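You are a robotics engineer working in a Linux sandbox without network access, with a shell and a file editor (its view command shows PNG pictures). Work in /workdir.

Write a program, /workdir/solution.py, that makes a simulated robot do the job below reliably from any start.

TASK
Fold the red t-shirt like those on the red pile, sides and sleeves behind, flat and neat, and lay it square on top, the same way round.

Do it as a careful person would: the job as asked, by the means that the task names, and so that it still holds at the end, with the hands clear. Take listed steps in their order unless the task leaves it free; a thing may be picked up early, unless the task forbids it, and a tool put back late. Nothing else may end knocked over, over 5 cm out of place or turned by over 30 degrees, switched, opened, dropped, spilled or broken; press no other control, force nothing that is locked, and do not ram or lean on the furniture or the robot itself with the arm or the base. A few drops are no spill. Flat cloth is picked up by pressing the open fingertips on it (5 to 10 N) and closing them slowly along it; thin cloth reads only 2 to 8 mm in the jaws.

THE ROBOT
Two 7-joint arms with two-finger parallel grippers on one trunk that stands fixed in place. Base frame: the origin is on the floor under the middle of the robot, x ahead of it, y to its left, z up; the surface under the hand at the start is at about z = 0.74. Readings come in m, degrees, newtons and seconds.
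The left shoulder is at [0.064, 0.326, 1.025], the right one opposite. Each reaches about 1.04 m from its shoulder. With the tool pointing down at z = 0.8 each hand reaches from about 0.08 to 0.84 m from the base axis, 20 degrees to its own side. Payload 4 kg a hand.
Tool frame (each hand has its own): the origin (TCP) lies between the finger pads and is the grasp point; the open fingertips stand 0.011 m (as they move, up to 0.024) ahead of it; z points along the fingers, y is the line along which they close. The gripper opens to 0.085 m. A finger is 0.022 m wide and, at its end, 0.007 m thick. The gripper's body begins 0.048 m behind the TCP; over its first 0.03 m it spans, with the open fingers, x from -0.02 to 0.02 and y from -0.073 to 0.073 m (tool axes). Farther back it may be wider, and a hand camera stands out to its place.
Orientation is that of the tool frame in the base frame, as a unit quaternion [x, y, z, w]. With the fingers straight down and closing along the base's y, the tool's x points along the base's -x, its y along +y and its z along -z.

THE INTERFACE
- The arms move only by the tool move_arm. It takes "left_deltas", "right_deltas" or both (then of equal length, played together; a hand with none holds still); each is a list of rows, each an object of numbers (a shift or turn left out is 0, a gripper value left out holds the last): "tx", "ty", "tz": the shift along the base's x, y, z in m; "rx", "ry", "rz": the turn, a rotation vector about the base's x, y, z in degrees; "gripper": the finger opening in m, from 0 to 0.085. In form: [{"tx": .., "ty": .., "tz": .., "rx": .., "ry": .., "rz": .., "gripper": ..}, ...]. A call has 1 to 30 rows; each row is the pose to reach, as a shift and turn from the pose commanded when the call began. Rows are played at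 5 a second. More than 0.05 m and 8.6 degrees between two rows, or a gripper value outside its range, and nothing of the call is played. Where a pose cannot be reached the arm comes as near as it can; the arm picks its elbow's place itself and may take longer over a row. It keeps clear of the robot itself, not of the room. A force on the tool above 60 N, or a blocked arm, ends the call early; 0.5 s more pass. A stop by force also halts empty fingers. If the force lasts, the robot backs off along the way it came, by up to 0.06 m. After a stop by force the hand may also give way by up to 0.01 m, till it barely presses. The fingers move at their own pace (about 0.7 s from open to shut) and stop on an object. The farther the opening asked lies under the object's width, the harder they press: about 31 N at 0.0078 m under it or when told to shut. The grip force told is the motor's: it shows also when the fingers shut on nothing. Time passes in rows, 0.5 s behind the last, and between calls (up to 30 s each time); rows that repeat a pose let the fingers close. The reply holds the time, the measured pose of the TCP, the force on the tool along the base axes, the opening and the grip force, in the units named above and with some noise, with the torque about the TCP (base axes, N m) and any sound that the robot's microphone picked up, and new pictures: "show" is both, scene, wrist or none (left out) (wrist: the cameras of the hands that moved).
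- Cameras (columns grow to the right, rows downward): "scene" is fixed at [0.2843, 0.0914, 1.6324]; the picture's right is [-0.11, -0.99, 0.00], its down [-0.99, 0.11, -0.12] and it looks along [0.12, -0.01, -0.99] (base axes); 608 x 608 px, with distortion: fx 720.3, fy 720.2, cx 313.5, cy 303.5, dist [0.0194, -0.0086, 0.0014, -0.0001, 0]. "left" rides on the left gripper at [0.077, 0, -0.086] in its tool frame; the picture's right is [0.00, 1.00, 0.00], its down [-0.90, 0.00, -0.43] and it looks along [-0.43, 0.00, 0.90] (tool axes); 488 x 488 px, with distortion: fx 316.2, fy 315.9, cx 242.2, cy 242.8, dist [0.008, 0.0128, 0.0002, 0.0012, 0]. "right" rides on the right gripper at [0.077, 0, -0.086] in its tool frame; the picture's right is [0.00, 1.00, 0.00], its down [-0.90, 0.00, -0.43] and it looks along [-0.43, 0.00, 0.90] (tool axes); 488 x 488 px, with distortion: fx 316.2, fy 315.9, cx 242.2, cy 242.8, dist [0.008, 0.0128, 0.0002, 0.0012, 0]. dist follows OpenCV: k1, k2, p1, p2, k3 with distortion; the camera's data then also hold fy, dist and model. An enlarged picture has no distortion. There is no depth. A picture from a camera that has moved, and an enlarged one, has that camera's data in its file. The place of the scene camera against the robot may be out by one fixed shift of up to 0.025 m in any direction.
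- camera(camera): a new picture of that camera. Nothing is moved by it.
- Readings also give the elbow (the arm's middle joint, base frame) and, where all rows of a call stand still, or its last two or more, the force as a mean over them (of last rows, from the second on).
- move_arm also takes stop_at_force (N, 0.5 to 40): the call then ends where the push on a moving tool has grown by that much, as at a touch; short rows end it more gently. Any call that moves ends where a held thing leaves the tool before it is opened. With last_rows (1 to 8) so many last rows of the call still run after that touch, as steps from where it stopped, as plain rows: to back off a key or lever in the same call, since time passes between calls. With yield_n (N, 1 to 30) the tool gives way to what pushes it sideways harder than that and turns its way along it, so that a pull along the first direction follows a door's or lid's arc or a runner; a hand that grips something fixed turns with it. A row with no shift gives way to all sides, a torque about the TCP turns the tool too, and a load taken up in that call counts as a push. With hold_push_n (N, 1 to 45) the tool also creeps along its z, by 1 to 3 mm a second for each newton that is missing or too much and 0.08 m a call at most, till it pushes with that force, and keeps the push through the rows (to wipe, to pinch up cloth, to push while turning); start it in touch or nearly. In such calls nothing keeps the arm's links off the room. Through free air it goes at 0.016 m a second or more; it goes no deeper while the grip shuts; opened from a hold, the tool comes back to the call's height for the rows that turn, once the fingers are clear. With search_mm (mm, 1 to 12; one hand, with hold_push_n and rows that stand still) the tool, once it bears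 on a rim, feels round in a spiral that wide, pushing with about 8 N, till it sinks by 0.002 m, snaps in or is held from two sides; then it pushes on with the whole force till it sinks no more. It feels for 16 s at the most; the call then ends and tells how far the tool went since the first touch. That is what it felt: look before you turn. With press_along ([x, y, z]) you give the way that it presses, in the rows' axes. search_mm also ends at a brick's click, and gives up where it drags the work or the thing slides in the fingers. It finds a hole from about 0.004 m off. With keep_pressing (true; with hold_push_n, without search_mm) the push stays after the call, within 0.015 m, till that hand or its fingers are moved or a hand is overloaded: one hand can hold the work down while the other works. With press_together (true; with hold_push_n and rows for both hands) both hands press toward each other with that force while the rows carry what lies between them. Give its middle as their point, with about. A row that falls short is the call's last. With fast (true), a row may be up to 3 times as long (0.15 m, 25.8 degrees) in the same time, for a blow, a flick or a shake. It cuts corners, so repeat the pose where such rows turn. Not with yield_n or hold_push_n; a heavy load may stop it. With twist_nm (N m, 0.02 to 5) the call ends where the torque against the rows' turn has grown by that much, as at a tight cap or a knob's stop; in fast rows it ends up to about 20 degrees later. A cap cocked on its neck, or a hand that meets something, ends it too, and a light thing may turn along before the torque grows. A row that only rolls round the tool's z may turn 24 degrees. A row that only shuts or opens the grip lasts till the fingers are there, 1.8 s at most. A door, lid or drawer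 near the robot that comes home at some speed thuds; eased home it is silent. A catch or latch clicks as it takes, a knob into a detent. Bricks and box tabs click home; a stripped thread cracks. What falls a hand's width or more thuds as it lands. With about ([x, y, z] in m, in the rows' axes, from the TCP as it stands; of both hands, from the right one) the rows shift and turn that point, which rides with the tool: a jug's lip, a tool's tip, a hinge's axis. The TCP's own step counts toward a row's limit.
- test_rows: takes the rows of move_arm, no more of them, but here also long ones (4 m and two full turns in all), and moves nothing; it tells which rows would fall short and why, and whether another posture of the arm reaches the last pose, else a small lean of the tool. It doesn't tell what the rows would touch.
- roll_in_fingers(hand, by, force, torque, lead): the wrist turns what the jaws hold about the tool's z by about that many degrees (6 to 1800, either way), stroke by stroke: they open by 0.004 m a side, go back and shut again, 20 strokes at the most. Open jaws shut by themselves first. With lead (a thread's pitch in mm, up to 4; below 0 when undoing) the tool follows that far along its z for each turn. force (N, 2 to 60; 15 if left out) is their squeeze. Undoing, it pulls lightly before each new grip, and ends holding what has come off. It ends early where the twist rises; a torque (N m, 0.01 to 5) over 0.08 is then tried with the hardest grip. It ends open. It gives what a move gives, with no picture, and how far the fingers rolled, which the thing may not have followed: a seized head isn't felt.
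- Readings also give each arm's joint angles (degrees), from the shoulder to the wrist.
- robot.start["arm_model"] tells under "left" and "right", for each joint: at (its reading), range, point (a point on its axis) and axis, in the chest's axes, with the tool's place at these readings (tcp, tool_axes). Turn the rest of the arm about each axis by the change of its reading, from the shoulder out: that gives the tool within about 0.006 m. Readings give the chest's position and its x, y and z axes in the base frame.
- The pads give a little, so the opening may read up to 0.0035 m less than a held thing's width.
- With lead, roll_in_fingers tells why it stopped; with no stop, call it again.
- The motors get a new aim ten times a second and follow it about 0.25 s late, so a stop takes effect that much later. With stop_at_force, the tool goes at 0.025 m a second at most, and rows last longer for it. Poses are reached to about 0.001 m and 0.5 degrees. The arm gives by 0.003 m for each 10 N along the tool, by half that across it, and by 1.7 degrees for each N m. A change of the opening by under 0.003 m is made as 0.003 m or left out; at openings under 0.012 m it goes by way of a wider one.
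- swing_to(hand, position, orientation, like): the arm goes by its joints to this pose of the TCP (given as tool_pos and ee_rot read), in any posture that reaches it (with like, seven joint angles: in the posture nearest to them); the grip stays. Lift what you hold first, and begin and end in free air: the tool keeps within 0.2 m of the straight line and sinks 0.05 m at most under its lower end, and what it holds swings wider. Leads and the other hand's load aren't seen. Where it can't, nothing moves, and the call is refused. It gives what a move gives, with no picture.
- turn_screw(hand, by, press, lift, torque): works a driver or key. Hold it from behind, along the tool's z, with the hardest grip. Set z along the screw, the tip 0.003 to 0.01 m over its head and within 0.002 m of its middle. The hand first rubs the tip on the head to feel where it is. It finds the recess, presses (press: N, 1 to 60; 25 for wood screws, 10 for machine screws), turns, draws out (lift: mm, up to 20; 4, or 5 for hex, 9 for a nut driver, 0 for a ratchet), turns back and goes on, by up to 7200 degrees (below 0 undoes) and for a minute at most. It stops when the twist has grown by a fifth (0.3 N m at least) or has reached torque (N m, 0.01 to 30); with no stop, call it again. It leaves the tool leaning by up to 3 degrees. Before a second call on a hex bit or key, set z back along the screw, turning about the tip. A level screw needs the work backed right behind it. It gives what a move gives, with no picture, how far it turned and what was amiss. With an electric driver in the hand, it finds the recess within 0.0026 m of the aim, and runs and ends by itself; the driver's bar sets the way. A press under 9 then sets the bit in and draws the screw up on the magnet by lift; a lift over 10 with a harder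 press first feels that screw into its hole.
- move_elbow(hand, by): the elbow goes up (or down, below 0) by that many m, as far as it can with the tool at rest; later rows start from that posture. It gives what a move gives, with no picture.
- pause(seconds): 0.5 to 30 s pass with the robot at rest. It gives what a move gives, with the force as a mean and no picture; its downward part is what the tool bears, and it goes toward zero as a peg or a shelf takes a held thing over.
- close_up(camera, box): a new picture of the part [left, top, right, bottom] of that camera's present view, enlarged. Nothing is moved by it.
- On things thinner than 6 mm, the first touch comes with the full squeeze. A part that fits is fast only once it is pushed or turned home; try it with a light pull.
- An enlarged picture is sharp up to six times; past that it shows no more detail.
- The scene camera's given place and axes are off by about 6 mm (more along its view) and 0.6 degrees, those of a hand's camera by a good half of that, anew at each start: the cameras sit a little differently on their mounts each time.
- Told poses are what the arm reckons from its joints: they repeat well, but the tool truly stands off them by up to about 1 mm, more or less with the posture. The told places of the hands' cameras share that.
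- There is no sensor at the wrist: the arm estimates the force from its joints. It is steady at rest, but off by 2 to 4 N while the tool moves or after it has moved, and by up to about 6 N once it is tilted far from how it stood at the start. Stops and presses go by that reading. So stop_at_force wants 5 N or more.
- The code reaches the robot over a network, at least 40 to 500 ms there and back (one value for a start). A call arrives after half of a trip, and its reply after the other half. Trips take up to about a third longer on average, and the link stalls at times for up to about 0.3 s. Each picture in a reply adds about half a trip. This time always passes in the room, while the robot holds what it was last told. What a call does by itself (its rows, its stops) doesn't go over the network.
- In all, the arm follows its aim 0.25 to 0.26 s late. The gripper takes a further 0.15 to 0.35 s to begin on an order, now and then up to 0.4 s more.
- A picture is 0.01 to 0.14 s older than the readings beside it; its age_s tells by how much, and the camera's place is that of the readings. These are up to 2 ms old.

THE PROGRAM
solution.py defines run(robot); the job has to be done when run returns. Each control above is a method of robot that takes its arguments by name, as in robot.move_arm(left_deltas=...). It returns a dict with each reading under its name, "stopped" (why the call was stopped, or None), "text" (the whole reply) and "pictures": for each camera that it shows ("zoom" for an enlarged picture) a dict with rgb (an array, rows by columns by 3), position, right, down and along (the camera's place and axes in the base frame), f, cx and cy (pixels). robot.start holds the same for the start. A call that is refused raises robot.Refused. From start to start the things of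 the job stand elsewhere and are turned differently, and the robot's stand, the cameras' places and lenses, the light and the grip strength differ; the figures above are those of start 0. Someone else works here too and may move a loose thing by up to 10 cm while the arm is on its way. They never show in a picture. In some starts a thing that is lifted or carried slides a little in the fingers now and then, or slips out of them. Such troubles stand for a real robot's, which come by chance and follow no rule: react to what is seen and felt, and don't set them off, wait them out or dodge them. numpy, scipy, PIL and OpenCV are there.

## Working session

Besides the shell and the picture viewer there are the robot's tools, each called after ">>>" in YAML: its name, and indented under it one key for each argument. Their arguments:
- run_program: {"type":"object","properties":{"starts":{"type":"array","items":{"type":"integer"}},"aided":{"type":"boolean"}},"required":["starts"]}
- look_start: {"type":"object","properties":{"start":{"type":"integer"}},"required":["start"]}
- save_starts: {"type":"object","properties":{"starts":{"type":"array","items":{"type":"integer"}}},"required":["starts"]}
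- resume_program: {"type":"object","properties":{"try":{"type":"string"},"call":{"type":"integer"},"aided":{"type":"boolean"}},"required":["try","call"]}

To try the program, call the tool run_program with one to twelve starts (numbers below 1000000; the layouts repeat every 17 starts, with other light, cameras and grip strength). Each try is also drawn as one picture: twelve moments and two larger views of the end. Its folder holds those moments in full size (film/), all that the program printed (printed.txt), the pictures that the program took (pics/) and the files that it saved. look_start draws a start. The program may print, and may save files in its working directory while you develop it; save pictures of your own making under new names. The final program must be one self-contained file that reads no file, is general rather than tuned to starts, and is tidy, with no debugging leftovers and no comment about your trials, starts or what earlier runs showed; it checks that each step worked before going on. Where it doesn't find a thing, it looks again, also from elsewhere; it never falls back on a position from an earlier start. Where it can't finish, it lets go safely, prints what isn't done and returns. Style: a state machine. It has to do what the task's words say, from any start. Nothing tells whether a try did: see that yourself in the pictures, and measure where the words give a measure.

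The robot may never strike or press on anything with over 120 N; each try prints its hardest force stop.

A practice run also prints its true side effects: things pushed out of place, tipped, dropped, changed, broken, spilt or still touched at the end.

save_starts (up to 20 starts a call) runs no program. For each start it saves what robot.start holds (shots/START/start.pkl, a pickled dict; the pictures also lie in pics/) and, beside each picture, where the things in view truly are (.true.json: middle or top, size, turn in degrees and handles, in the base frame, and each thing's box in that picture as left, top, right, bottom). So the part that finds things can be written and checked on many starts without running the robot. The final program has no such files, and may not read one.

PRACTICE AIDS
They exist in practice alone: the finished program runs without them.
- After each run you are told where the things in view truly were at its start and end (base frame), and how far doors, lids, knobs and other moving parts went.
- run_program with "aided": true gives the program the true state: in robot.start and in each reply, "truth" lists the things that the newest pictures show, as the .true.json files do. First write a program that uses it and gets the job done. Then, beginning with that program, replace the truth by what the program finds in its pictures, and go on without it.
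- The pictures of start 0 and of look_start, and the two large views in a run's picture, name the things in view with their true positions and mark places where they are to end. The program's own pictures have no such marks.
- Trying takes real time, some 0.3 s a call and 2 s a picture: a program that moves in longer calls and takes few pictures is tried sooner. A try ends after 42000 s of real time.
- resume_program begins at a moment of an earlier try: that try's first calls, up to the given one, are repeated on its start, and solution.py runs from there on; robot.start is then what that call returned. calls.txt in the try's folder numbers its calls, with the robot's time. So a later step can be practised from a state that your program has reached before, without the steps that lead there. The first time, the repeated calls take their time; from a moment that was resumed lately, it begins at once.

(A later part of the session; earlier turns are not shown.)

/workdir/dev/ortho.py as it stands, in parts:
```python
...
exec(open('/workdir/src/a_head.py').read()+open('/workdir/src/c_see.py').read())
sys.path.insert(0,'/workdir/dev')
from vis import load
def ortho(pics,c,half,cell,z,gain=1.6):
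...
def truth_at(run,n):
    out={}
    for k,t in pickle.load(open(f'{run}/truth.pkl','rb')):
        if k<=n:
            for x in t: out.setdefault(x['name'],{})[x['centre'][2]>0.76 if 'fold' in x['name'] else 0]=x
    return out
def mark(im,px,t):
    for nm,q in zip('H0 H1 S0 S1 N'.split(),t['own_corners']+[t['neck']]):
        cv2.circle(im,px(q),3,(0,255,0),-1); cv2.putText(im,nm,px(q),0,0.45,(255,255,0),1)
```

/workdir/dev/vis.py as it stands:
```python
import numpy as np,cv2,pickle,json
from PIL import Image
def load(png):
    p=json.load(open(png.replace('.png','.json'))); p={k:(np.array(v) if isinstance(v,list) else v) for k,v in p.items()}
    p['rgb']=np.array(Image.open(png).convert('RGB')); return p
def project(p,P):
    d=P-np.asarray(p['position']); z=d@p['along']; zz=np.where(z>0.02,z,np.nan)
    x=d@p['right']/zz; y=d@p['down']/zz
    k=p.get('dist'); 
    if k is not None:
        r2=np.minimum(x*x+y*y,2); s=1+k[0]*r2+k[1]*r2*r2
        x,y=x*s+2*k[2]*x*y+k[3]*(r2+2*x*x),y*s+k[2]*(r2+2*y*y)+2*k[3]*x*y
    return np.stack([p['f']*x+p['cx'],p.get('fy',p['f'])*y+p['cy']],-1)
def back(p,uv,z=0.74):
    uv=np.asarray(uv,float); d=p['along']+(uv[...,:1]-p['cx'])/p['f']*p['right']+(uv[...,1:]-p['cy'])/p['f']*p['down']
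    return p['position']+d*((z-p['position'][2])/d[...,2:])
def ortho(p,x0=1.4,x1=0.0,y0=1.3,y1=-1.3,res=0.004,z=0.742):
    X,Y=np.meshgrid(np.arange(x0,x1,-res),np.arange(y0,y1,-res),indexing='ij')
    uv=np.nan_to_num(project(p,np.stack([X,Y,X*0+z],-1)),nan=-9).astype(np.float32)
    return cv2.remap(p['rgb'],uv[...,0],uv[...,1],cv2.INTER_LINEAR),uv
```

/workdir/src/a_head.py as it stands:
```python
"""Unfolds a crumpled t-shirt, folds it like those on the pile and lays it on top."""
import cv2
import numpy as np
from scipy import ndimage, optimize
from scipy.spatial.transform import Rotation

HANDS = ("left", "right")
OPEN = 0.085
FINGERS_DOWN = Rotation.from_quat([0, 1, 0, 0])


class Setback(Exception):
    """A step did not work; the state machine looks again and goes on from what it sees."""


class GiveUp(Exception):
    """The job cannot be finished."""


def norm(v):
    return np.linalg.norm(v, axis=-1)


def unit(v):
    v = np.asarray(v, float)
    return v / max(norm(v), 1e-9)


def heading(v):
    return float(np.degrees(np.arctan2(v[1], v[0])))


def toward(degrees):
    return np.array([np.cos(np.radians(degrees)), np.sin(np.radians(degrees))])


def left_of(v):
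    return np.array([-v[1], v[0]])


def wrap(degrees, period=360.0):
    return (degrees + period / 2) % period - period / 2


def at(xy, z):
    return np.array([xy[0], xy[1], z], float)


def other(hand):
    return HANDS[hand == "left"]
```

>>> run_program:
  starts: [0,1,2,3,4,5,9,10,11,12,13,14]
  aided: true

```text
start 0: the program ran to its end; ended at 108 s after 36 calls; force stops 0; side effects: none; picture: runs/007_start0/film.png
truly, at the start (base frame, m): red t-shirt middle [0.426, 0.16, 0.781], its own corners (two of the hem, then the upper outer ends) [[0.292, 0.21, 0.742], [0.427, 0.179, 0.741], [0.337, 0.086, 0.743], [0.36, 0.242, 0.741]], the middle of its top edge [0.567, 0.145, 0.749], 13% lying open
truly, at the end (base frame, m): red t-shirt middle [0.549, 0.12, 0.745], its own corners (two of the hem, then the upper outer ends) [[0.74, 0.478, 0.742], [0.464, 0.481, 0.741], [0.587, -0.061, 0.741], [0.846, -0.06, 0.752]], the middle of its top edge [0.487, -0.184, 0.742], 73% lying open; folded red t-shirt middle [0.555, -0.382, 0.769], turned -91.0 degrees; folded red t-shirt middle [0.561, -0.392, 0.749], turned -93.0 degrees
setback in tuck_near_side a hand fell short

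start 1: the program ran to its end; ended at 77 s after 24 calls; force stops 0; side effects: st tee is still touched; picture: runs/007_start1/film.png
truly, at the start (base frame, m): red t-shirt middle [0.609, 0.198, 0.781], its own corners (two of the hem, then the upper outer ends) [[0.485, 0.27, 0.742], [0.613, 0.217, 0.741], [0.508, 0.141, 0.743], [0.558, 0.29, 0.741]], the middle of its top edge [0.744, 0.159, 0.749], 13% lying open; folded red t-shirt middle [0.704, -0.206, 0.769], turned -108.0 degrees
truly, at the end (base frame, m): red t-shirt middle [0.854, 0.456, 0.762], its own corners (two of the hem, then the upper outer ends) [[0.854, 0.699, 0.823], [0.632, 0.491, 0.742], [0.9, 0.065, 0.741], [0.859, 0.729, 0.742]], the middle of its top edge [0.79, 0.369, 0.742], 34% lying open
setback in take_sleeve the right hand pinched nothing

start 2: the program ran to its end; ended at 123 s after 36 calls; force stops 0; side effects: st tee is still touched; picture: runs/007_start2/film.png
truly, at the start (base frame, m): red t-shirt middle [0.509, -0.376, 0.781], its own corners (two of the hem, then the upper outer ends) [[0.381, -0.311, 0.742], [0.512, -0.357, 0.741], [0.412, -0.439, 0.743], [0.452, -0.287, 0.741]], the middle of its top edge [0.646, -0.407, 0.749], 13% lying open; folded red t-shirt middle [0.589, -0.77, 0.769], turned -73.0 degrees; folded red t-shirt middle [0.593, -0.776, 0.749], turned -75.0 degrees
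truly, at the end (base frame, m): red t-shirt middle [0.277, 0.251, 0.902], its own corners (two of the hem, then the upper outer ends) [[0.31, 0.333, 0.781], [0.246, 0.416, 0.572], [0.317, 0.244, 0.643], [0.283, 0.212, 1.298]], the middle of its top edge [0.205, 0.16, 0.96], 11% lying open
setback in lay_out the cloth slipped out of the right hand

start 3: the program ran to its end; ended at 105 s after 35 calls; force stops 0; side effects: st tee is still touched; picture: runs/007_start3/film.png
truly, at the start (base frame, m): red t-shirt middle [0.41, 0.039, 0.781], its own corners (two of the hem, then the upper outer ends) [[0.268, 0.024, 0.742], [0.403, 0.056, 0.741], [0.363, -0.066, 0.743], [0.315, 0.083, 0.741]], the middle of its top edge [0.543, 0.087, 0.749], 13% lying open; folded red t-shirt middle [0.536, -0.39, 0.769], turned -96.0 degrees; folded red t-shirt middle [0.54, -0.403, 0.749], turned -99.0 degrees
truly, at the end (base frame, m): red t-shirt middle [0.659, 0.288, 0.749], its own corners (two of the hem, then the upper outer ends) [[0.782, 0.474, 0.764], [0.878, 0.09, 0.78], [0.383, 0.037, 0.741], [0.738, 0.455, 0.785]], the middle of its top edge [0.46, 0.405, 0.742], 60% lying open
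setback in inspect the left hand pinched nothing

start 4: the program ran to its end; ended at 99 s after 37 calls; force stops 0; side effects: st tee is still touched; picture: runs/007_start4/film.png
truly, at the start (base frame, m): red t-shirt middle [0.413, -0.352, 0.781], its own corners (two of the hem, then the upper outer ends) [[0.275, -0.313, 0.742], [0.412, -0.333, 0.741], [0.33, -0.433, 0.743], [0.34, -0.276, 0.741]], the middle of its top edge [0.554, -0.356, 0.749], 13% lying open; folded red t-shirt middle [0.491, -0.733, 0.769], turned -97.0 degrees; folded red t-shirt middle [0.494, -0.744, 0.749], turned -100.0 degrees
truly, at the end (base frame, m): red t-shirt middle [0.355, 0.179, 0.852], its own corners (two of the hem, then the upper outer ends) [[0.575, -0.006, 0.754], [0.302, -0.016, 0.746], [0.329, 0.155, 0.875], [0.342, 0.294, 0.77]], the middle of its top edge [0.307, 0.219, 1.129], 28% lying open
setback in lay_out the cloth slipped out of the right hand

start 5: the program ran to its end; ended at 77 s after 25 calls; force stops 0; side effects: st tee is still touched; picture: runs/007_start5/film.png
truly, at the start (base frame, m): red t-shirt middle [0.486, 0.143, 0.781], its own corners (two of the hem, then the upper outer ends) [[0.352, 0.193, 0.742], [0.487, 0.162, 0.741], [0.397, 0.07, 0.743], [0.421, 0.225, 0.741]], the middle of its top edge [0.626, 0.127, 0.749], 13% lying open; folded red t-shirt middle [0.488, -0.279, 0.769], turned -97.0 degrees; folded red t-shirt middle [0.491, -0.291, 0.749], turned -100.0 degrees
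truly, at the end (base frame, m): red t-shirt middle [0.383, 0.695, 1.034], its own corners (two of the hem, then the upper outer ends) [[0.353, 0.582, 1.317], [0.27, 0.572, 0.913], [0.394, 0.925, 0.708], [0.35, 0.576, 1.23]], the middle of its top edge [0.304, 0.732, 0.954], 14% lying open
setback in lay_out the cloth slipped out of the right hand

start 9: the program ran to its end; ended at 41 s after 10 calls; force stops 0; side effects: none; picture: runs/007_start9/film.png
truly, at the start (base frame, m): red t-shirt middle [0.499, -0.104, 0.781], its own corners (two of the hem, then the upper outer ends) [[0.355, -0.098, 0.742], [0.493, -0.086, 0.741], [0.436, -0.201, 0.743], [0.411, -0.046, 0.741]], the middle of its top edge [0.637, -0.076, 0.749], 13% lying open
truly, at the end (base frame, m): red t-shirt middle [0.495, -0.104, 0.78], its own corners (two of the hem, then the upper outer ends) [[0.338, -0.075, 0.745], [0.492, -0.086, 0.741], [0.436, -0.202, 0.742], [0.407, -0.039, 0.741]], the middle of its top edge [0.637, -0.076, 0.75], 14% lying open
setback in take_opposite the cloth slipped out of the left hand

start 10: the program ran to its end; ended at 37 s after 10 calls; force stops 0; side effects: none; picture: runs/007_start10/film.png
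truly, at the start (base frame, m): red t-shirt middle [0.592, -0.201, 0.781], its own corners (two of the hem, then the upper outer ends) [[0.475, -0.118, 0.742], [0.598, -0.183, 0.741], [0.487, -0.249, 0.743], [0.55, -0.104, 0.741]], the middle of its top edge [0.724, -0.252, 0.749], 13% lying open
truly, at the end (base frame, m): red t-shirt middle [0.589, -0.199, 0.78], its own corners (two of the hem, then the upper outer ends) [[0.464, -0.102, 0.745], [0.597, -0.182, 0.741], [0.487, -0.249, 0.742], [0.55, -0.096, 0.741]], the middle of its top edge [0.724, -0.252, 0.75], 14% lying open
setback in take_opposite the cloth slipped out of the left hand

start 11: the program ran to its end; ended at 155 s after 53 calls; force stops 0; side effects: st tee is still touched; picture: runs/007_start11/film.png
truly, at the start (base frame, m): red t-shirt middle [0.451, 0.17, 0.781], its own corners (two of the hem, then the upper outer ends) [[0.335, 0.254, 0.742], [0.457, 0.188, 0.741], [0.346, 0.123, 0.743], [0.409, 0.267, 0.741]], the middle of its top edge [0.583, 0.119, 0.749], 13% lying open; folded red t-shirt middle [0.488, -0.253, 0.769], turned -106.0 degrees; folded red t-shirt middle [0.488, -0.254, 0.749], turned -108.0 degrees
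truly, at the end (base frame, m): red t-shirt middle [0.542, -0.284, 0.799], its own corners (two of the hem, then the upper outer ends) [[0.624, -0.178, 0.782], [0.592, -0.329, 0.781], [0.581, -0.374, 0.78], [0.633, -0.172, 0.784]], the middle of its top edge [0.718, -0.362, 0.763], 31% lying open; folded red t-shirt middle [0.488, -0.253, 0.769], turned -106.0 degrees; folded red t-shirt middle [0.488, -0.254, 0.749], turned -108.0 degrees
setback in fold_in_half a hand fell short

start 12: the program ran to its end; ended at 115 s after 35 calls; force stops 0; side effects: st tee is still touched; picture: runs/007_start12/film.png
truly, at the start (base frame, m): red t-shirt middle [0.391, -0.118, 0.781], its own corners (two of the hem, then the upper outer ends) [[0.248, -0.122, 0.742], [0.384, -0.1, 0.741], [0.336, -0.22, 0.743], [0.299, -0.067, 0.741]], the middle of its top edge [0.526, -0.08, 0.749], 13% lying open; folded red t-shirt middle [0.487, -0.45, 0.769], turned -80.0 degrees; folded red t-shirt middle [0.491, -0.449, 0.749], turned -83.0 degrees
truly, at the end (base frame, m): red t-shirt middle [0.537, 0.086, 0.748], its own corners (two of the hem, then the upper outer ends) [[0.738, 0.436, 0.742], [0.405, 0.437, 0.758], [0.551, -0.091, 0.741], [0.839, -0.091, 0.752]], the middle of its top edge [0.48, -0.22, 0.743], 74% lying open; folded red t-shirt middle [0.487, -0.45, 0.769], turned -80.0 degrees; folded red t-shirt middle [0.491, -0.449, 0.749], turned -83.0 degrees
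setback in tuck_near_side a hand fell short

start 13: the program ran to its end; ended at 84 s after 29 calls; force stops 0; side effects: none; picture: runs/007_start13/film.png
truly, at the start (base frame, m): red t-shirt middle [0.424, -0.223, 0.781], its own corners (two of the hem, then the upper outer ends) [[0.28, -0.219, 0.742], [0.418, -0.205, 0.741], [0.362, -0.321, 0.743], [0.335, -0.166, 0.741]], the middle of its top edge [0.561, -0.193, 0.749], 13% lying open; folded red t-shirt middle [0.497, -0.558, 0.769], turned -96.0 degrees; folded red t-shirt middle [0.501, -0.572, 0.749], turned -98.0 degrees
truly, at the end (base frame, m): red t-shirt middle [0.787, 0.087, 0.76], its own corners (two of the hem, then the upper outer ends) [[0.833, 0.256, 0.774], [0.887, -0.155, 0.756], [0.481, -0.015, 0.741], [0.815, 0.178, 0.813]], the middle of its top edge [0.668, 0.172, 0.771], 39% lying open
setback in inspect the shirt does not lie open

start 14: the program ran to its end; ended at 111 s after 35 calls; force stops 0; side effects: st tee is still touched; picture: runs/007_start14/film.png
truly, at the start (base frame, m): red t-shirt middle [0.59, -0.126, 0.781], its own corners (two of the hem, then the upper outer ends) [[0.447, -0.117, 0.742], [0.586, -0.108, 0.741], [0.526, -0.222, 0.743], [0.504, -0.066, 0.741]], the middle of its top edge [0.729, -0.101, 0.749], 13% lying open
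truly, at the end (base frame, m): red t-shirt middle [0.559, 0.07, 0.748], its own corners (two of the hem, then the upper outer ends) [[0.751, 0.442, 0.742], [0.432, 0.417, 0.752], [0.526, -0.136, 0.741], [0.88, -0.072, 0.749]], the middle of its top edge [0.54, -0.236, 0.742], 78% lying open; folded red t-shirt middle [0.575, -0.492, 0.769], turned -70.0 degrees; folded red t-shirt middle [0.579, -0.502, 0.749], turned -72.0 degrees
setback in tuck_near_side a hand fell short
```

```bash
cd /workdir; cat runs/007_start0/log.txt | grep -v "^      T" | cut -c1-260; ls runs/007_start0 runs/007_start0/pics | tr '\n' ' '
```

```text
== survey
1 7.1s/19 swin0 l[0.4003,0.3602,1.3003] w85.2 F[3.3,2.4,0.5] g0 J[-4,-6,1,68,0,98,5] 
2 14.9s/40 swin0 r[0.4003,-0.3597,1.3001] w85.2 F[1.5,-0.5,-0.6] g0 J[2,-6,6,68,1,98,4] 
3 15.7s/46 move1 l[0.3804,0.36,1.3] w85.2 F[1.9,0.6,-0.5] g0 J[-4,-4,1,64,0,106,6] r[0.3802,-0.3603,1.3004] w85.2 F[0.3,-0.6,0.5] g0 J[2,-4,7,64,1,105,5] 
4 17.1s/52 move3 l[0.6199,0.3602,1.2997] w85.2 F[2.1,1.5,-1.6] g0 J[-3,13,0,54,0,78,3] r[0.6193,-0.3599,1.2993] w85.2 F[0.5,-0.3,0.0] g0 J[2,13,7,55,-2,78,4] 
5 19.4s/61 move3 l[0.3902,0.3296,1.1901] w85.2 F[3.6,1.7,1.0] g0 J[-2,-5,-1,86,0,89,1] r[0.5525,-0.3933,1.1907] w85.2 F[1.1,0.9,0.7] g0 J[-2,19,9,58,-4,93,3] 
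table [0.209 0.693] -0.2 0.772 pile [ 0.553 -0.39 ] -91.2 0.268 0.351
== take_corner
6 21.5s/70 move3 l[0.4221,0.166,1.1609] w85.2 F[3.6,2.4,-0.1] g0 J[11,5,-14,81,1,84,-1] r[0.3618,-0.6482,1.1896] w85.2 F[0.7,-0.8,-0.5] g0 J[-27,10,26,70,-5,90,4] 
   pinch {'left': ([0.306, 0.202], 257)} {'thick': 0.008}
7 24.4s/157 move6 l[0.3051,0.1999,0.7821] w40.4 F[0.3,2.6,0.2] g0 J[21,28,-8,137,16,15,-30] 
8 26.1s/276 move7F l[0.3065,0.2015,0.7654] w40.4 F[2.6,2.0,2.5] g1 J[23,32,-6,137,16,12,-31] stopped in row 6 (left hand): the force on the tool changed by as much
9 28.8s/425 move4 l[0.3064,0.2007,0.767] w4.8 F[2.8,-0.1,6.8] g18 J[23,31,-6,138,16,11,-31] 
== take_opposite
10 32.7s/671 move13 l[0.4445,-0.1279,1.5395] w4.0 F[2.1,0.8,-1.4] g31 J[38,16,-28,27,17,73,-4] 
11 36.7s/892 move13 l[0.4488,0.4106,1.0402] w4.0 F[-0.1,2.3,-1.7] g30 J[-17,14,-7,92,1,75,-1] 
12 38.9s/1004 move7 r[0.4449,-0.0274,1.0687] w85.2 F[0.9,-1.0,-0.8] g0 J[25,20,-19,80,8,73,-7] 
13 41.2s/1126 move4 r[0.5017,-0.0721,0.8819] w85.2 F[0.4,1.0,-1.7] g0 J[9,42,-36,86,26,61,39] 
   pinch {'right': ([0.51, -0.046], 155)} {'thick': 0.004}
14 43.0s/1199 move3 r[0.5109,-0.0464,0.7788] w40.0 F[0.5,0.8,-0.7] g0 J[23,49,-16,87,16,47,20] 
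15 44.9s/1289 move6F r[0.5108,-0.0457,0.7657] w40.4 F[0.3,0.7,2.0] g0 J[23,50,-15,88,17,45,20] stopped in row 5 (right hand): the force on the tool changed by as muc
16 47.4s/1415 move4 r[0.5101,-0.0461,0.7672] w4.0 F[2.7,1.1,4.1] g31 J[23,50,-15,88,16,45,20] 
== take_sleeve
17 50.6s/1551 move9 l[0.3281,0.4733,1.2795] w4.0 F[2.0,-1.0,-0.7] g30 J[-26,-4,2,68,0,106,0] r[0.3257,-0.2083,1.2771] w4.0 F[-0.6,1.0,0.2] g31 J[11,-6,-11,70,-2,106,3] 
18 54.5s/1737 move12 l[0.777,0.47,0.8491] w4.0 F[1.1,3.0,-0.7] g31 J[-12,68,-2,28,2,79,0] r[0.7738,-0.209,0.8508] w4.0 F[0.1,1.4,-1.3] g31 J[9,67,-3,28,3,80,-1] 
19 56.3s/1830 move6 r[0.7693,-0.211,0.9993] w34.8 F[1.7,0.2,-1.1] g0 J[9,56,-4,27,3,86,-1] 
20 58.9s/1945 move5 r[0.4397,0.2124,1.0907] w85.2 F[1.8,0.0,0.1] g0 J[52,45,-11,32,8,92,-2] 
21 61.0s/2124 move6 r[0.3953,0.3008,0.8813] w85.2 F[1.6,0.8,-2.4] g0 J[70,68,45,27,-42,90,-71] 
   pinch {'right': ([0.407, 0.288], 47)} {'thick': 0.002}
22 64.6s/2429 move13 r[0.4072,0.2884,0.7768] w39.6 F[-0.2,1.1,1.0] g0 J[54,75,-32,28,31,80,68] 
23 66.2s/2588 move6F r[0.4073,0.2884,0.7654] w39.6 F[1.3,0.4,2.8] g0 J[54,76,-31,30,31,79,68] stopped in row 5 (right hand): the force on the tool changed by as muc
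24 73.4s/3521 move4 r[0.4075,0.288,0.7668] w3.6 F[2.1,0.5,3.4] g12 J[54,76,-31,29,31,79,67] 
== lay_out
25 76.8s/3847 move12 l[0.3427,0.462,1.3395] w4.0 F[2.4,0.0,-0.3] g31 J[-22,-7,2,60,0,106,0] r[0.3401,-0.0179,1.4383] w4.0 F[0.9,0.7,-0.4] g12 J[32,6,-22,33,5,105,-2] 
   tension 0.3 span 0.49
26 81.6s/4179 move20 l[0.7932,0.4608,0.7807] w4.0 F[2.3,0.1,0.5] g31 J[-10,74,0,27,0,74,0] r[0.8915,-0.0269,0.7807] w3.6 F[0.8,-0.3,0.3] g12 J[18,79,-11,24,14,45,-4] 
27 83.4s/4261 move5 l[0.7882,0.4592,0.8808] w34.8 F[3.3,0.7,0.1] g0 J[-10,66,0,26,0,80,0] r[0.8631,-0.0362,0.8692] w34.8 F[1.0,-0.2,-2.1] g0 J[18,70,-12,27,13,55,-3] 
== inspect
28 85.4s/4292 move4 l[0.6515,0.3395,1.2208] w85.2 F[0.7,3.5,0.2] g0 J[-2,35,-2,27,2,104,-1] r[0.6171,-0.0912,1.228] w85.2 F[0.3,0.8,0.4] g0 J[18,34,-17,30,12,98,-4] 
29 87.9s/4300 move3 l[0.3747,0.3421,1.218] w85.2 F[0.3,2.8,-0.8] g0 J[-6,-6,-3,81,-1,95,1] r[0.3718,-0.0558,1.2177] w85.2 F[0.1,0.7,-1.4] g0 J[22,10,-25,66,5,96,-4] 
   side 0.0139 [0.592 0.566] [0.31  0.114] print 0.0054 area 0.239
   pinch {'left': ([0.654, 0.46], 159), 'right': ([0.472, -0.053], 169)} {}
30 91.0s/4343 move7 l[0.6531,0.4598,0.7776] w40.0 F[2.8,1.9,-0.6] g0 J[-9,55,8,69,-8,56,-51] r[0.4699,-0.0529,0.7765] w40.8 F[1.9,0.9,-0.7] g0 J[21,46,-21,96,23,42,26] 
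31 92.6s/4399 move6F l[0.6543,0.4584,0.7651] w40.4 F[0.9,0.1,1.9] g1 J[-9,57,8,69,-8,55,-51] stopped in row 5 (left hand): the force on the tool changed by as much
32 94.1s/4455 move6F r[0.4727,-0.0529,0.7651] w40.8 F[0.2,-0.1,1.3] g0 J[21,48,-21,95,23,41,26] stopped in row 5 (right hand): the force on the tool changed by as muc
33 97.2s/4566 move4 l[0.6542,0.4585,0.7667] w3.6 F[3.0,1.6,3.2] g19 J[-9,56,8,69,-8,55,-51] r[0.4729,-0.0532,0.7665] w3.6 F[1.3,-1.4,4.3] g24 J[21,48,-21,95,23,42,26] 
== tuck_near_side
34 100.9s/4660 move13 l[0.8879,0.459,1.2692] w3.2 F[1.0,0.7,1.9] g31 J[-6,43,12,27,-13,55,-77] r[0.885,-0.1599,1.2671] w3.2 F[0.9,-0.3,-1.3] g23 J[6,45,-24,26,24,55,72] 
   tension -0.5 span 0.619
35 105.8s/4817 move17 l[0.3855,0.4631,0.7917] w3.2 F[1.4,1.1,1.1] g30 J[-32,30,-13,145,-22,-18,-45] r[0.3803,-0.1672,0.7916] w3.2 F[1.8,0.5,-0.2] g23 J[38,30,15,145,26,-19,37]  left hand out of reach, approached as far as the arm can: row 17 (row 17: joint 4 a
36 107.4s/4872 move5 l[0.3843,0.4636,0.7911] w34.8 F[1.8,0.1,-0.1] g0 J[-39,32,-22,145,-34,-20,-32] r[0.3792,-0.1668,0.7909] w35.2 F[1.1,0.1,-0.6] g0 J[35,30,12,145,21,-18,42]  left hand out of reach, approached as far as the arm can: row 1 (row 1: joint 4 at 
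SETBACK a hand fell short
runs/007_start0: calls.txt film film.png log.txt look_006.pkl look_012.pkl look_013.pkl look_020.pkl look_021.pkl look_029.pkl pics printed.txt solution.py state_000_survey.pkl state_005_take_corner.pkl state_009_take_opposite.pkl state_016_take_sleeve.pkl state_024_lay_out.pkl state_027_inspect.pkl state_033_tuck_near_side.pkl state_036_tuck_near_side.pkl truth.pkl view_006.png view_012.png view_013.png view_020.png view_021.png view_029.png  runs/007_start0/pics: 000_left.json 000_left.png 000_right.json 000_right.png 000_scene.json 000_scene.png 005_left.json 005_left.png 005_right.json 005_right.png 006_left.json 006_left.png 006_right.json 006_right.png 007_left.json 007_left.png 007_right.json 007_right.png 008_left.json 008_left.png 008_right.json 008_right.png 014_scene.json 014_scene.png 015_scene.json 015_scene.png 016_right.json 016_right.png 017_right.json 017_right.png 018_scene.json 018_scene.png 019_scene.json 019_scene.png 020_scene.json 020_scene.png 021_scene.json 021_scene.png 022_scene.json 022_scene.png 023_scene.json 023_scene.png 024_right.json 024_right.png 025_right.json 025_right.png 026_scene.json 026_scene.png 027_scene.json 027_scene.png 028_scene.json 028_scene.png 029_scene.json 029_scene.png 030_scene.json 030_scene.png 031_scene.json 031_scene.png 032_left.json 032_left.png 032_right.json 032_right.png 033_left.json 033_left.png 033_right.json 033_right.png 040_scene.json 040_scene.png 041_scene.json 041_scene.png 042_scene.json 042_scene.png 
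```

View /workdir/runs/007_start0/film.png

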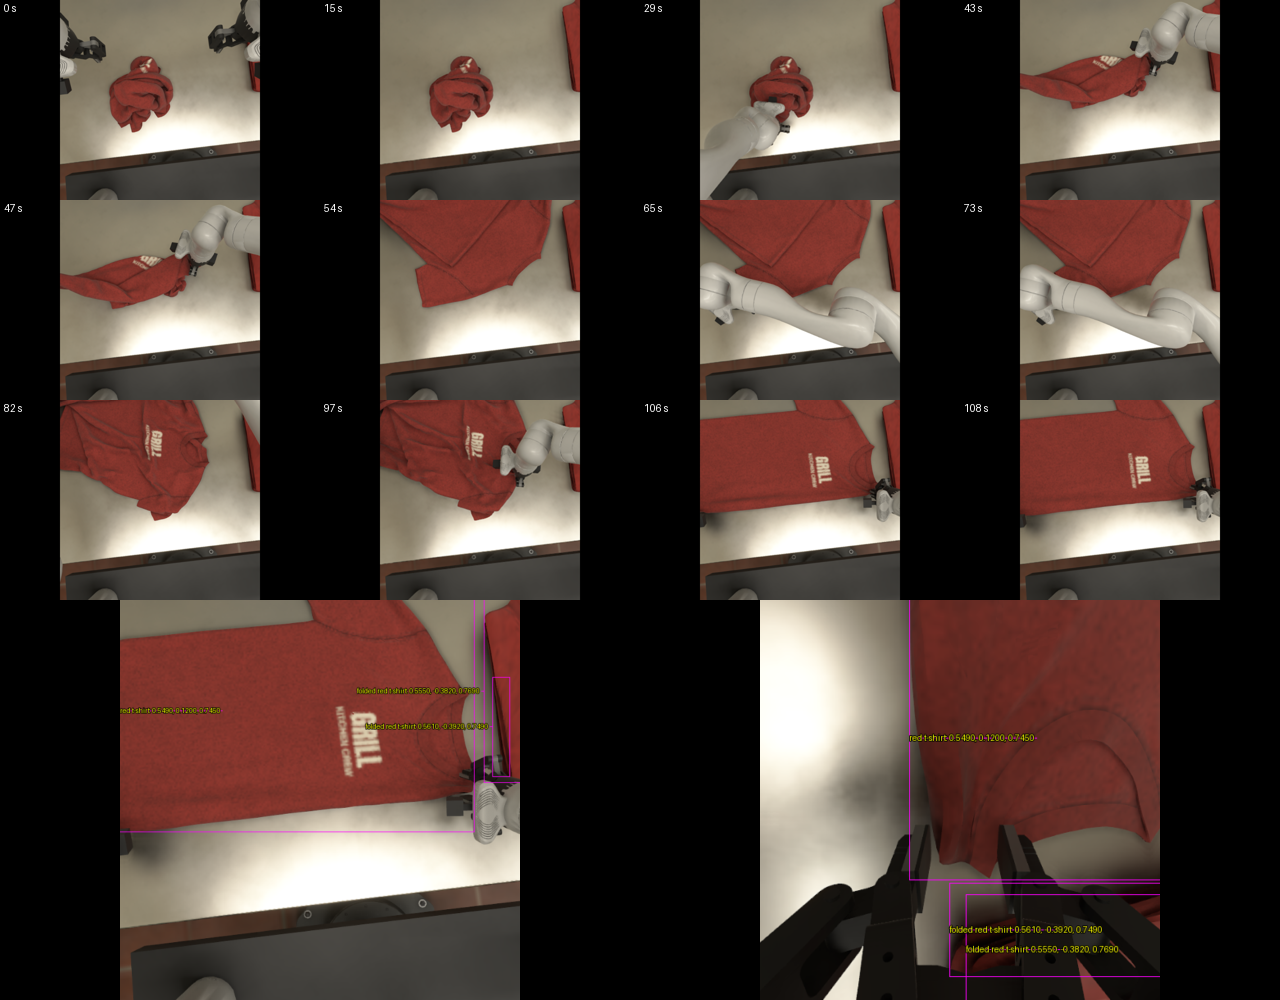

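```bash
cd /workdir; for k in 0 1 2 3 4 5 9 10 11 12 13 14; do echo "--- $k"; grep -E "^==|SETB|side |tension|pinch" runs/007_start$k/log.txt | tr '\n' ';' | sed 's/  */ /g' | cut -c1-1100; echo; ls runs/007_start$k/view* | xargs -n1 basename | tr '\n' ' '; echo; done
```

```text
--- 0
== survey;== take_corner; pinch {'left': ([0.306, 0.202], 257)} {'thick': 0.008};== take_opposite; pinch {'right': ([0.51, -0.046], 155)} {'thick': 0.004};== take_sleeve; pinch {'right': ([0.407, 0.288], 47)} {'thick': 0.002};== lay_out; tension 0.3 span 0.49;== inspect; side 0.0139 [0.592 0.566] [0.31 0.114] print 0.0054 area 0.239; pinch {'left': ([0.654, 0.46], 159), 'right': ([0.472, -0.053], 169)} {};== tuck_near_side; tension -0.5 span 0.619;SETBACK a hand fell short;

view_006.png view_012.png view_013.png view_020.png view_021.png view_029.png 
--- 1
== survey;== take_corner; pinch {'left': ([0.501, 0.258], 247)} {'thick': 0.008};== take_opposite; pinch {'right': ([0.565, 0.122], 192)} {'thick': 0.004};== take_sleeve; pinch {'right': ([0.642, 0.48], 80)} {'thick': 0.002};SETBACK the right hand pinched nothing;

view_006.png view_012.png view_013.png view_020.png view_021.png 
--- 2
== survey;== take_corner; pinch {'left': ([0.391, -0.322], 248)} {'thick': 0.008};== take_opposite; pinch {'right': ([0.549, -0.172], 210)} {'thick': 0.004};== take_sleeve; pinch {'right': ([0.537, -0.009], 86)} {'thick': 0.002};== lay_out; tension 9.8 span 0.484;== inspect; side 0.0201 [0.911 0.305] [0.427 0.082] print 0.0 area 0.24; pinch {'left': ([0.81, 0.253], -9), 'right': ([0.547, 0.151], 40)} {'thick': 0.002};== lay_out;SETBACK the cloth slipped out of the right hand;

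view_007.png view_013.png view_014.png view_021.png view_022.png view_030.png view_031.png 
--- 3
== survey;== take_corner; pinch {'left': ([0.287, 0.021], -75)} {'thick': 0.008};== take_opposite; pinch {'right': ([0.529, 0.068], 197)} {'thick': 0.004};== take_sleeve; pinch {'right': ([0.55, 0.266], 88)} {'thick': 0.002};== lay_out; tension 9.0 span 0.485;== inspect; side 0.0229 [0.381 0.561] [0.53 0.05] print 0.0 area 0.215; pinch {'left': ([0.327, 0.629], 75), 'right': ([0.393, 0.045], 136)} {'thick': 0.002};SETBACK the left hand pinched nothing;

view_006.png view_012.png view_013.png view_020.png view_021.png view_029.png view_030.png view_031.png 
--- 4
== survey;== take_corner; pinch {'left': ([0.292, -0.32], 259)} {'thick': 0.008};== take_opposite; pinch {'right': ([0.495, -0.102], 207)} {'thick': 0.004};== take_sleeve; pinch {'right': ([0.668, -0.043], 88)} {'thick': 0.002};== lay_out; tension 12.3 span 0.482;== inspect; side 0.0233 [0.498 0.367] [ 0.567 -0.161] print 0.0 area 0.226; pinch {'left': ([0.418, 0.104], 79), 'right': ([0.438, -0.177], 110)} {'thick': 0.002};== lay_out;SETBACK the cloth slipped out of the right hand;

view_007.png view_013.png view_014.png view_021.png view_022.png view_030.png view_031.png view_032.png 
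--- 5
== survey;== take_corner; pinch {'left': ([0.371, 0.184], 256)} {'thick': 0.008};== take_opposite; pinch {'right': ([0.557, 0.118], 178)} {'thick': 0.004};== take_sleeve; pinch {'right': ([0.598, 0.386], 87)} {'thick': 0.002};== lay_out;SETBACK the cloth slipped out of the right hand;

view_006.png view_012.png view_013.png view_020.png view_021.png 
--- 9
== survey;== take_corner; pinch {'left': ([0.371, -0.1], -84)} {'thick': 0.008};== take_opposite;SETBACK the cloth slipped out of the left hand;

view_006.png 
--- 10
== survey;== take_corner; pinch {'left': ([0.486, -0.132], 240)} {'thick': 0.008};== take_opposite;SETBACK the cloth slipped out of the left hand;

view_006.png 
--- 11
== survey;== take_corner; pinch {'left': ([0.346, 0.24], 244)} {'thick': 0.008};== take_opposite; pinch {'right': ([0.45, -0.012], 155)} {'thick': 0.004};== take_sleeve; pinch {'right': ([0.505, 0.434], 57)} {'thick': 0.002};== lay_out; tension 0.6 span 0.489;== inspect; side 0.0169 [0.474 0.779] [0.309 0.272] print 0.0021 area 0.198; pinch {'left': ([0.605, 0.616], 148), 'right': ([0.504, 0.138], 175)} {};== tuck_near_side; tension 0.5 span 0.621;== tuck_far_side; pinch {'left': ([0.699, 0.595], 2), 'right': ([0.716, 0.091], 2)} {};== fold_in_half; pinch {'left': ([0.653, 0.352], -90), 'right': ([0.447, 0.352], -90)} {'thick': 0.006};SETBACK a hand fell short;

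view_006.png view_012.png view_013.png view_020.png view_021.png view_029.png view_038.png view_047.png 
--- 12
== survey;== take_corner; pinch {'left': ([0.261, -0.129], -78)} {'thick': 0.008};== take_opposite; pinch {'right': ([0.459, -0.247], 151)} {'thick': 0.004};== take_sleeve; pinch {'right': ([0.369, 0.245], 50)} {'thick': 0.002};== lay_out; tension 1.6 span 0.489;== inspect; side 0.0161 [0.546 0.546] [0.281 0.084] print 0.004 area 0.243; pinch {'left': ([0.617, 0.441], 161), 'right': ([0.468, -0.088], 179)} {};== tuck_near_side; tension 3.2 span 0.619;SETBACK a hand fell short;

view_006.png view_012.png view_013.png view_020.png view_021.png view_029.png 
--- 13
== survey;== take_corner; pinch {'left': ([0.297, -0.218], -87)} {'thick': 0.008};== take_opposite; pinch {'right': ([0.448, -0.056], 176)} {'thick': 0.004};== take_sleeve; pinch {'right': ([0.621, 0.132], 71)} {'thick': 0.002};== lay_out; tension 9.6 span 0.486;== inspect; side 0.0225 [ 0.478 -0.037] [ 0.957 -0.269] print 0.0 area 0.136;SETBACK the shirt does not lie open;

view_006.png view_012.png view_013.png view_020.png view_021.png view_029.png 
--- 14
== survey;== take_corner; pinch {'left': ([0.462, -0.122], -85)} {'thick': 0.008};== take_opposite; pinch {'right': ([0.497, -0.249], 158)} {'thick': 0.004};== take_sleeve; pinch {'right': ([0.451, 0.226], 50)} {'thick': 0.002};== lay_out; tension 2.4 span 0.49;== inspect; side 0.0161 [0.549 0.469] [0.213 0.055] print 0.0049 area 0.245; pinch {'left': ([0.617, 0.407], 155), 'right': ([0.417, -0.088], 162)} {};== tuck_near_side; tension 2.4 span 0.621;SETBACK a hand fell short;

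view_006.png view_012.png view_013.png view_020.png view_021.png view_029.png 
```

View /workdir/runs/007_start11/film.png

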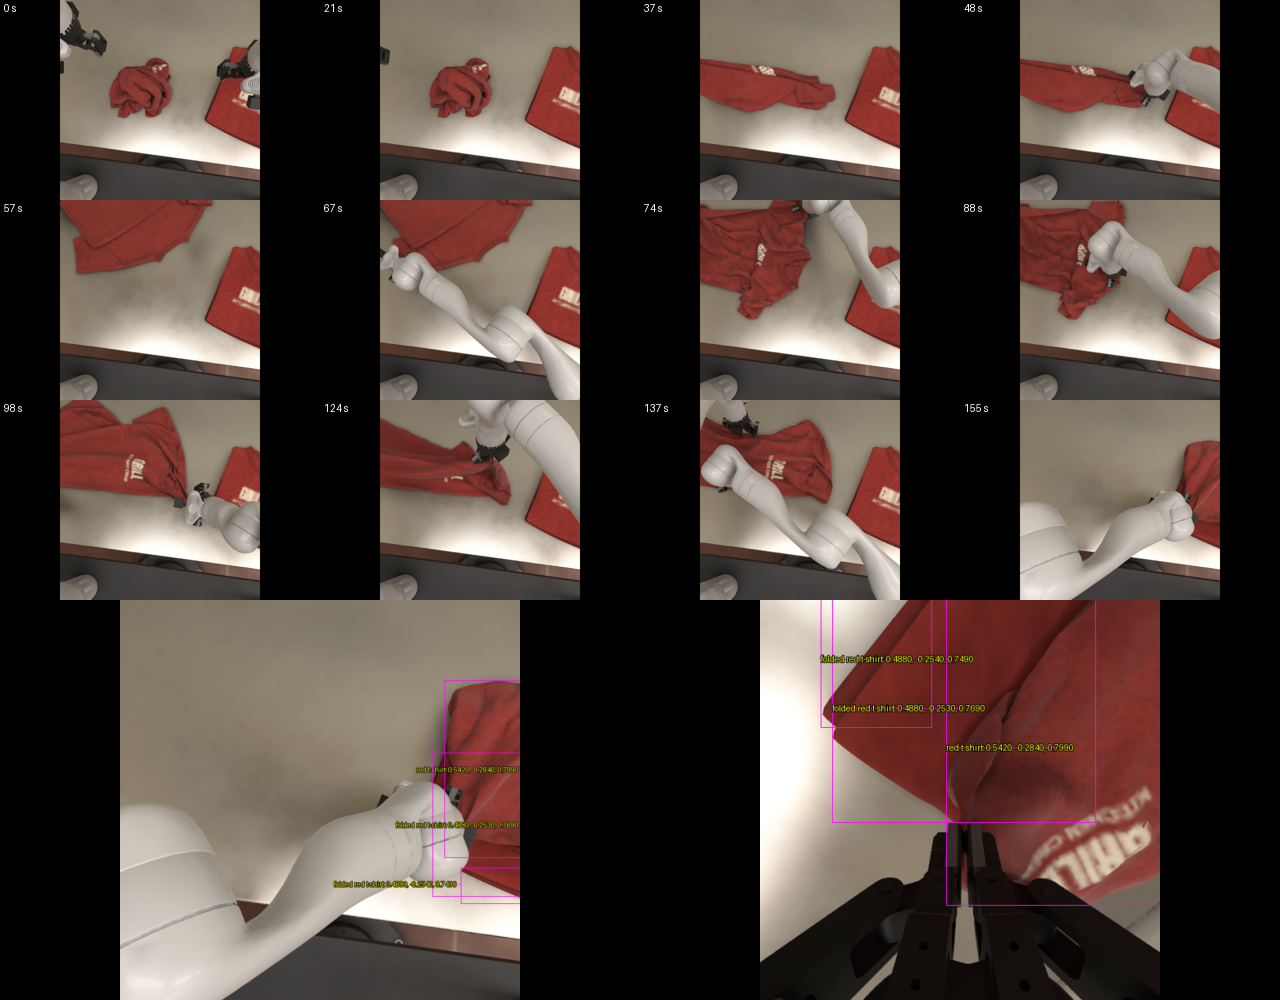

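```bash
cd /workdir; cat > dev/ov.py <<'E'
"""usage: ov.py out.png cols half cell run:look ..."""
import sys
sys.path.insert(0,'/workdir/dev')
from ortho import *
out,cols,half,cell=sys.argv[1],int(sys.argv[2]),float(sys.argv[3]),float(sys.argv[4])
ims=[]
for a in sys.argv[5:]:
    r,n=a.split(':'); run='/workdir/runs/'+r.replace('_','_start'); n=int(n)
    pics,near,_,kw=pickle.load(open(f'{run}/look_{n:03d}.pkl','rb'))
    im,px=ortho(pics,near,half,cell,0.743+(kw.get('height',0.003)-0.003),1.35)
    try:
        t=truth_at(run,n)['red t-shirt'][0]; mark(im,px,t)
    except Exception as e: pass
    cv2.drawMarker(im,px(near),(255,0,255),0,8)
    cv2.putText(im,f'{a} {np.round(near,2)}',(4,14),0,.45,(0,255,255),1); ims.append(im)
h=min(i.shape[0] for i in ims); w=min(i.shape[1] for i in ims); ims=[i[:h,:w] for i in ims]
while len(ims)%cols: ims.append(ims[0]*0)
cv2.imwrite(out,np.vstack([np.hstack(ims[i:i+cols]) for i in range(0,len(ims),cols)]))
E
python3 dev/ov.py /tmp/a.png 4 0.45 0.002 007_0:29 007_11:29 007_12:29 007_14:29 007_2:30 007_3:29 007_4:30 007_13:29
```

```text
(no output)
```

View /tmp/a.png

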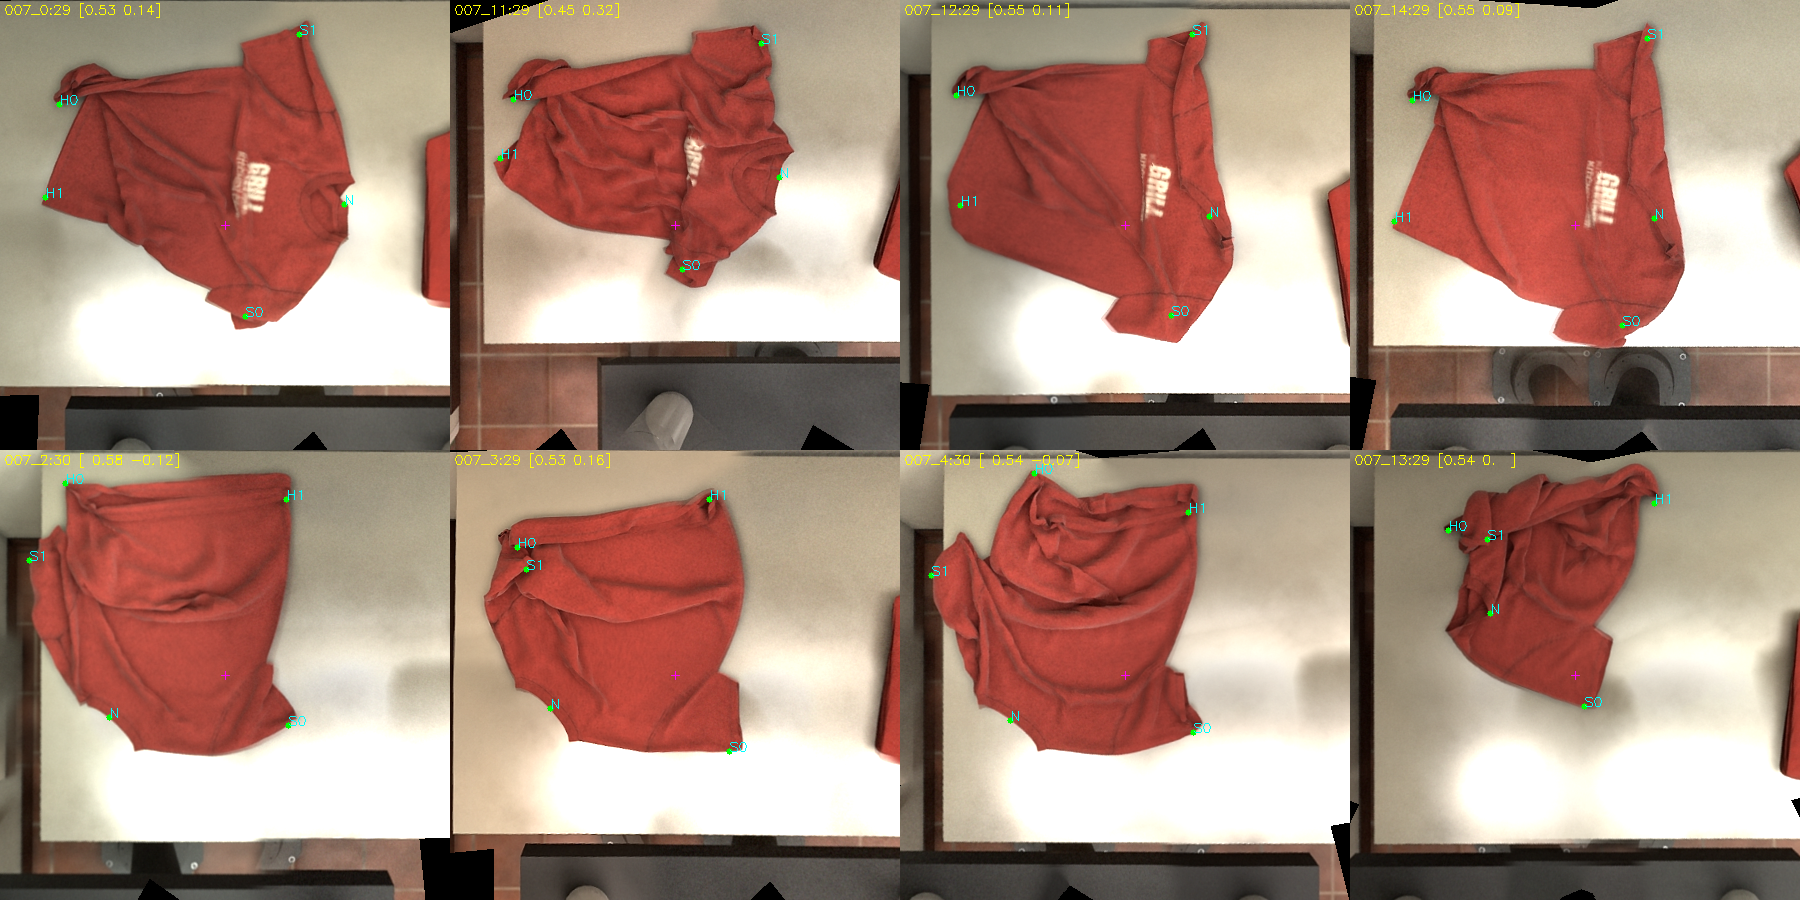

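```bash
cd /workdir; sed -i 's/    im,px=ortho(pics,near,half/    near=near+np.array(eval(os.environ.get("OFF","[0,0]")))\n    im,px=ortho(pics,near,half/; s/^import sys/import sys,os/' dev/ov.py; OFF="[0.1,-0.08]" python3 dev/ov.py /tmp/a.png 5 0.36 0.002 007_0:20 007_11:20 007_12:20 007_14:20 007_1:20 007_2:21 007_3:20 007_4:21 007_13:20 007_5:20; python3 dev/ov.py /tmp/b.png 5 0.27 0.0015 007_0:12 007_11:12 007_12:12 007_14:12 007_1:12 007_2:13 007_3:12 007_4:13 007_13:12 007_5:12
```

```text
(no output)
```

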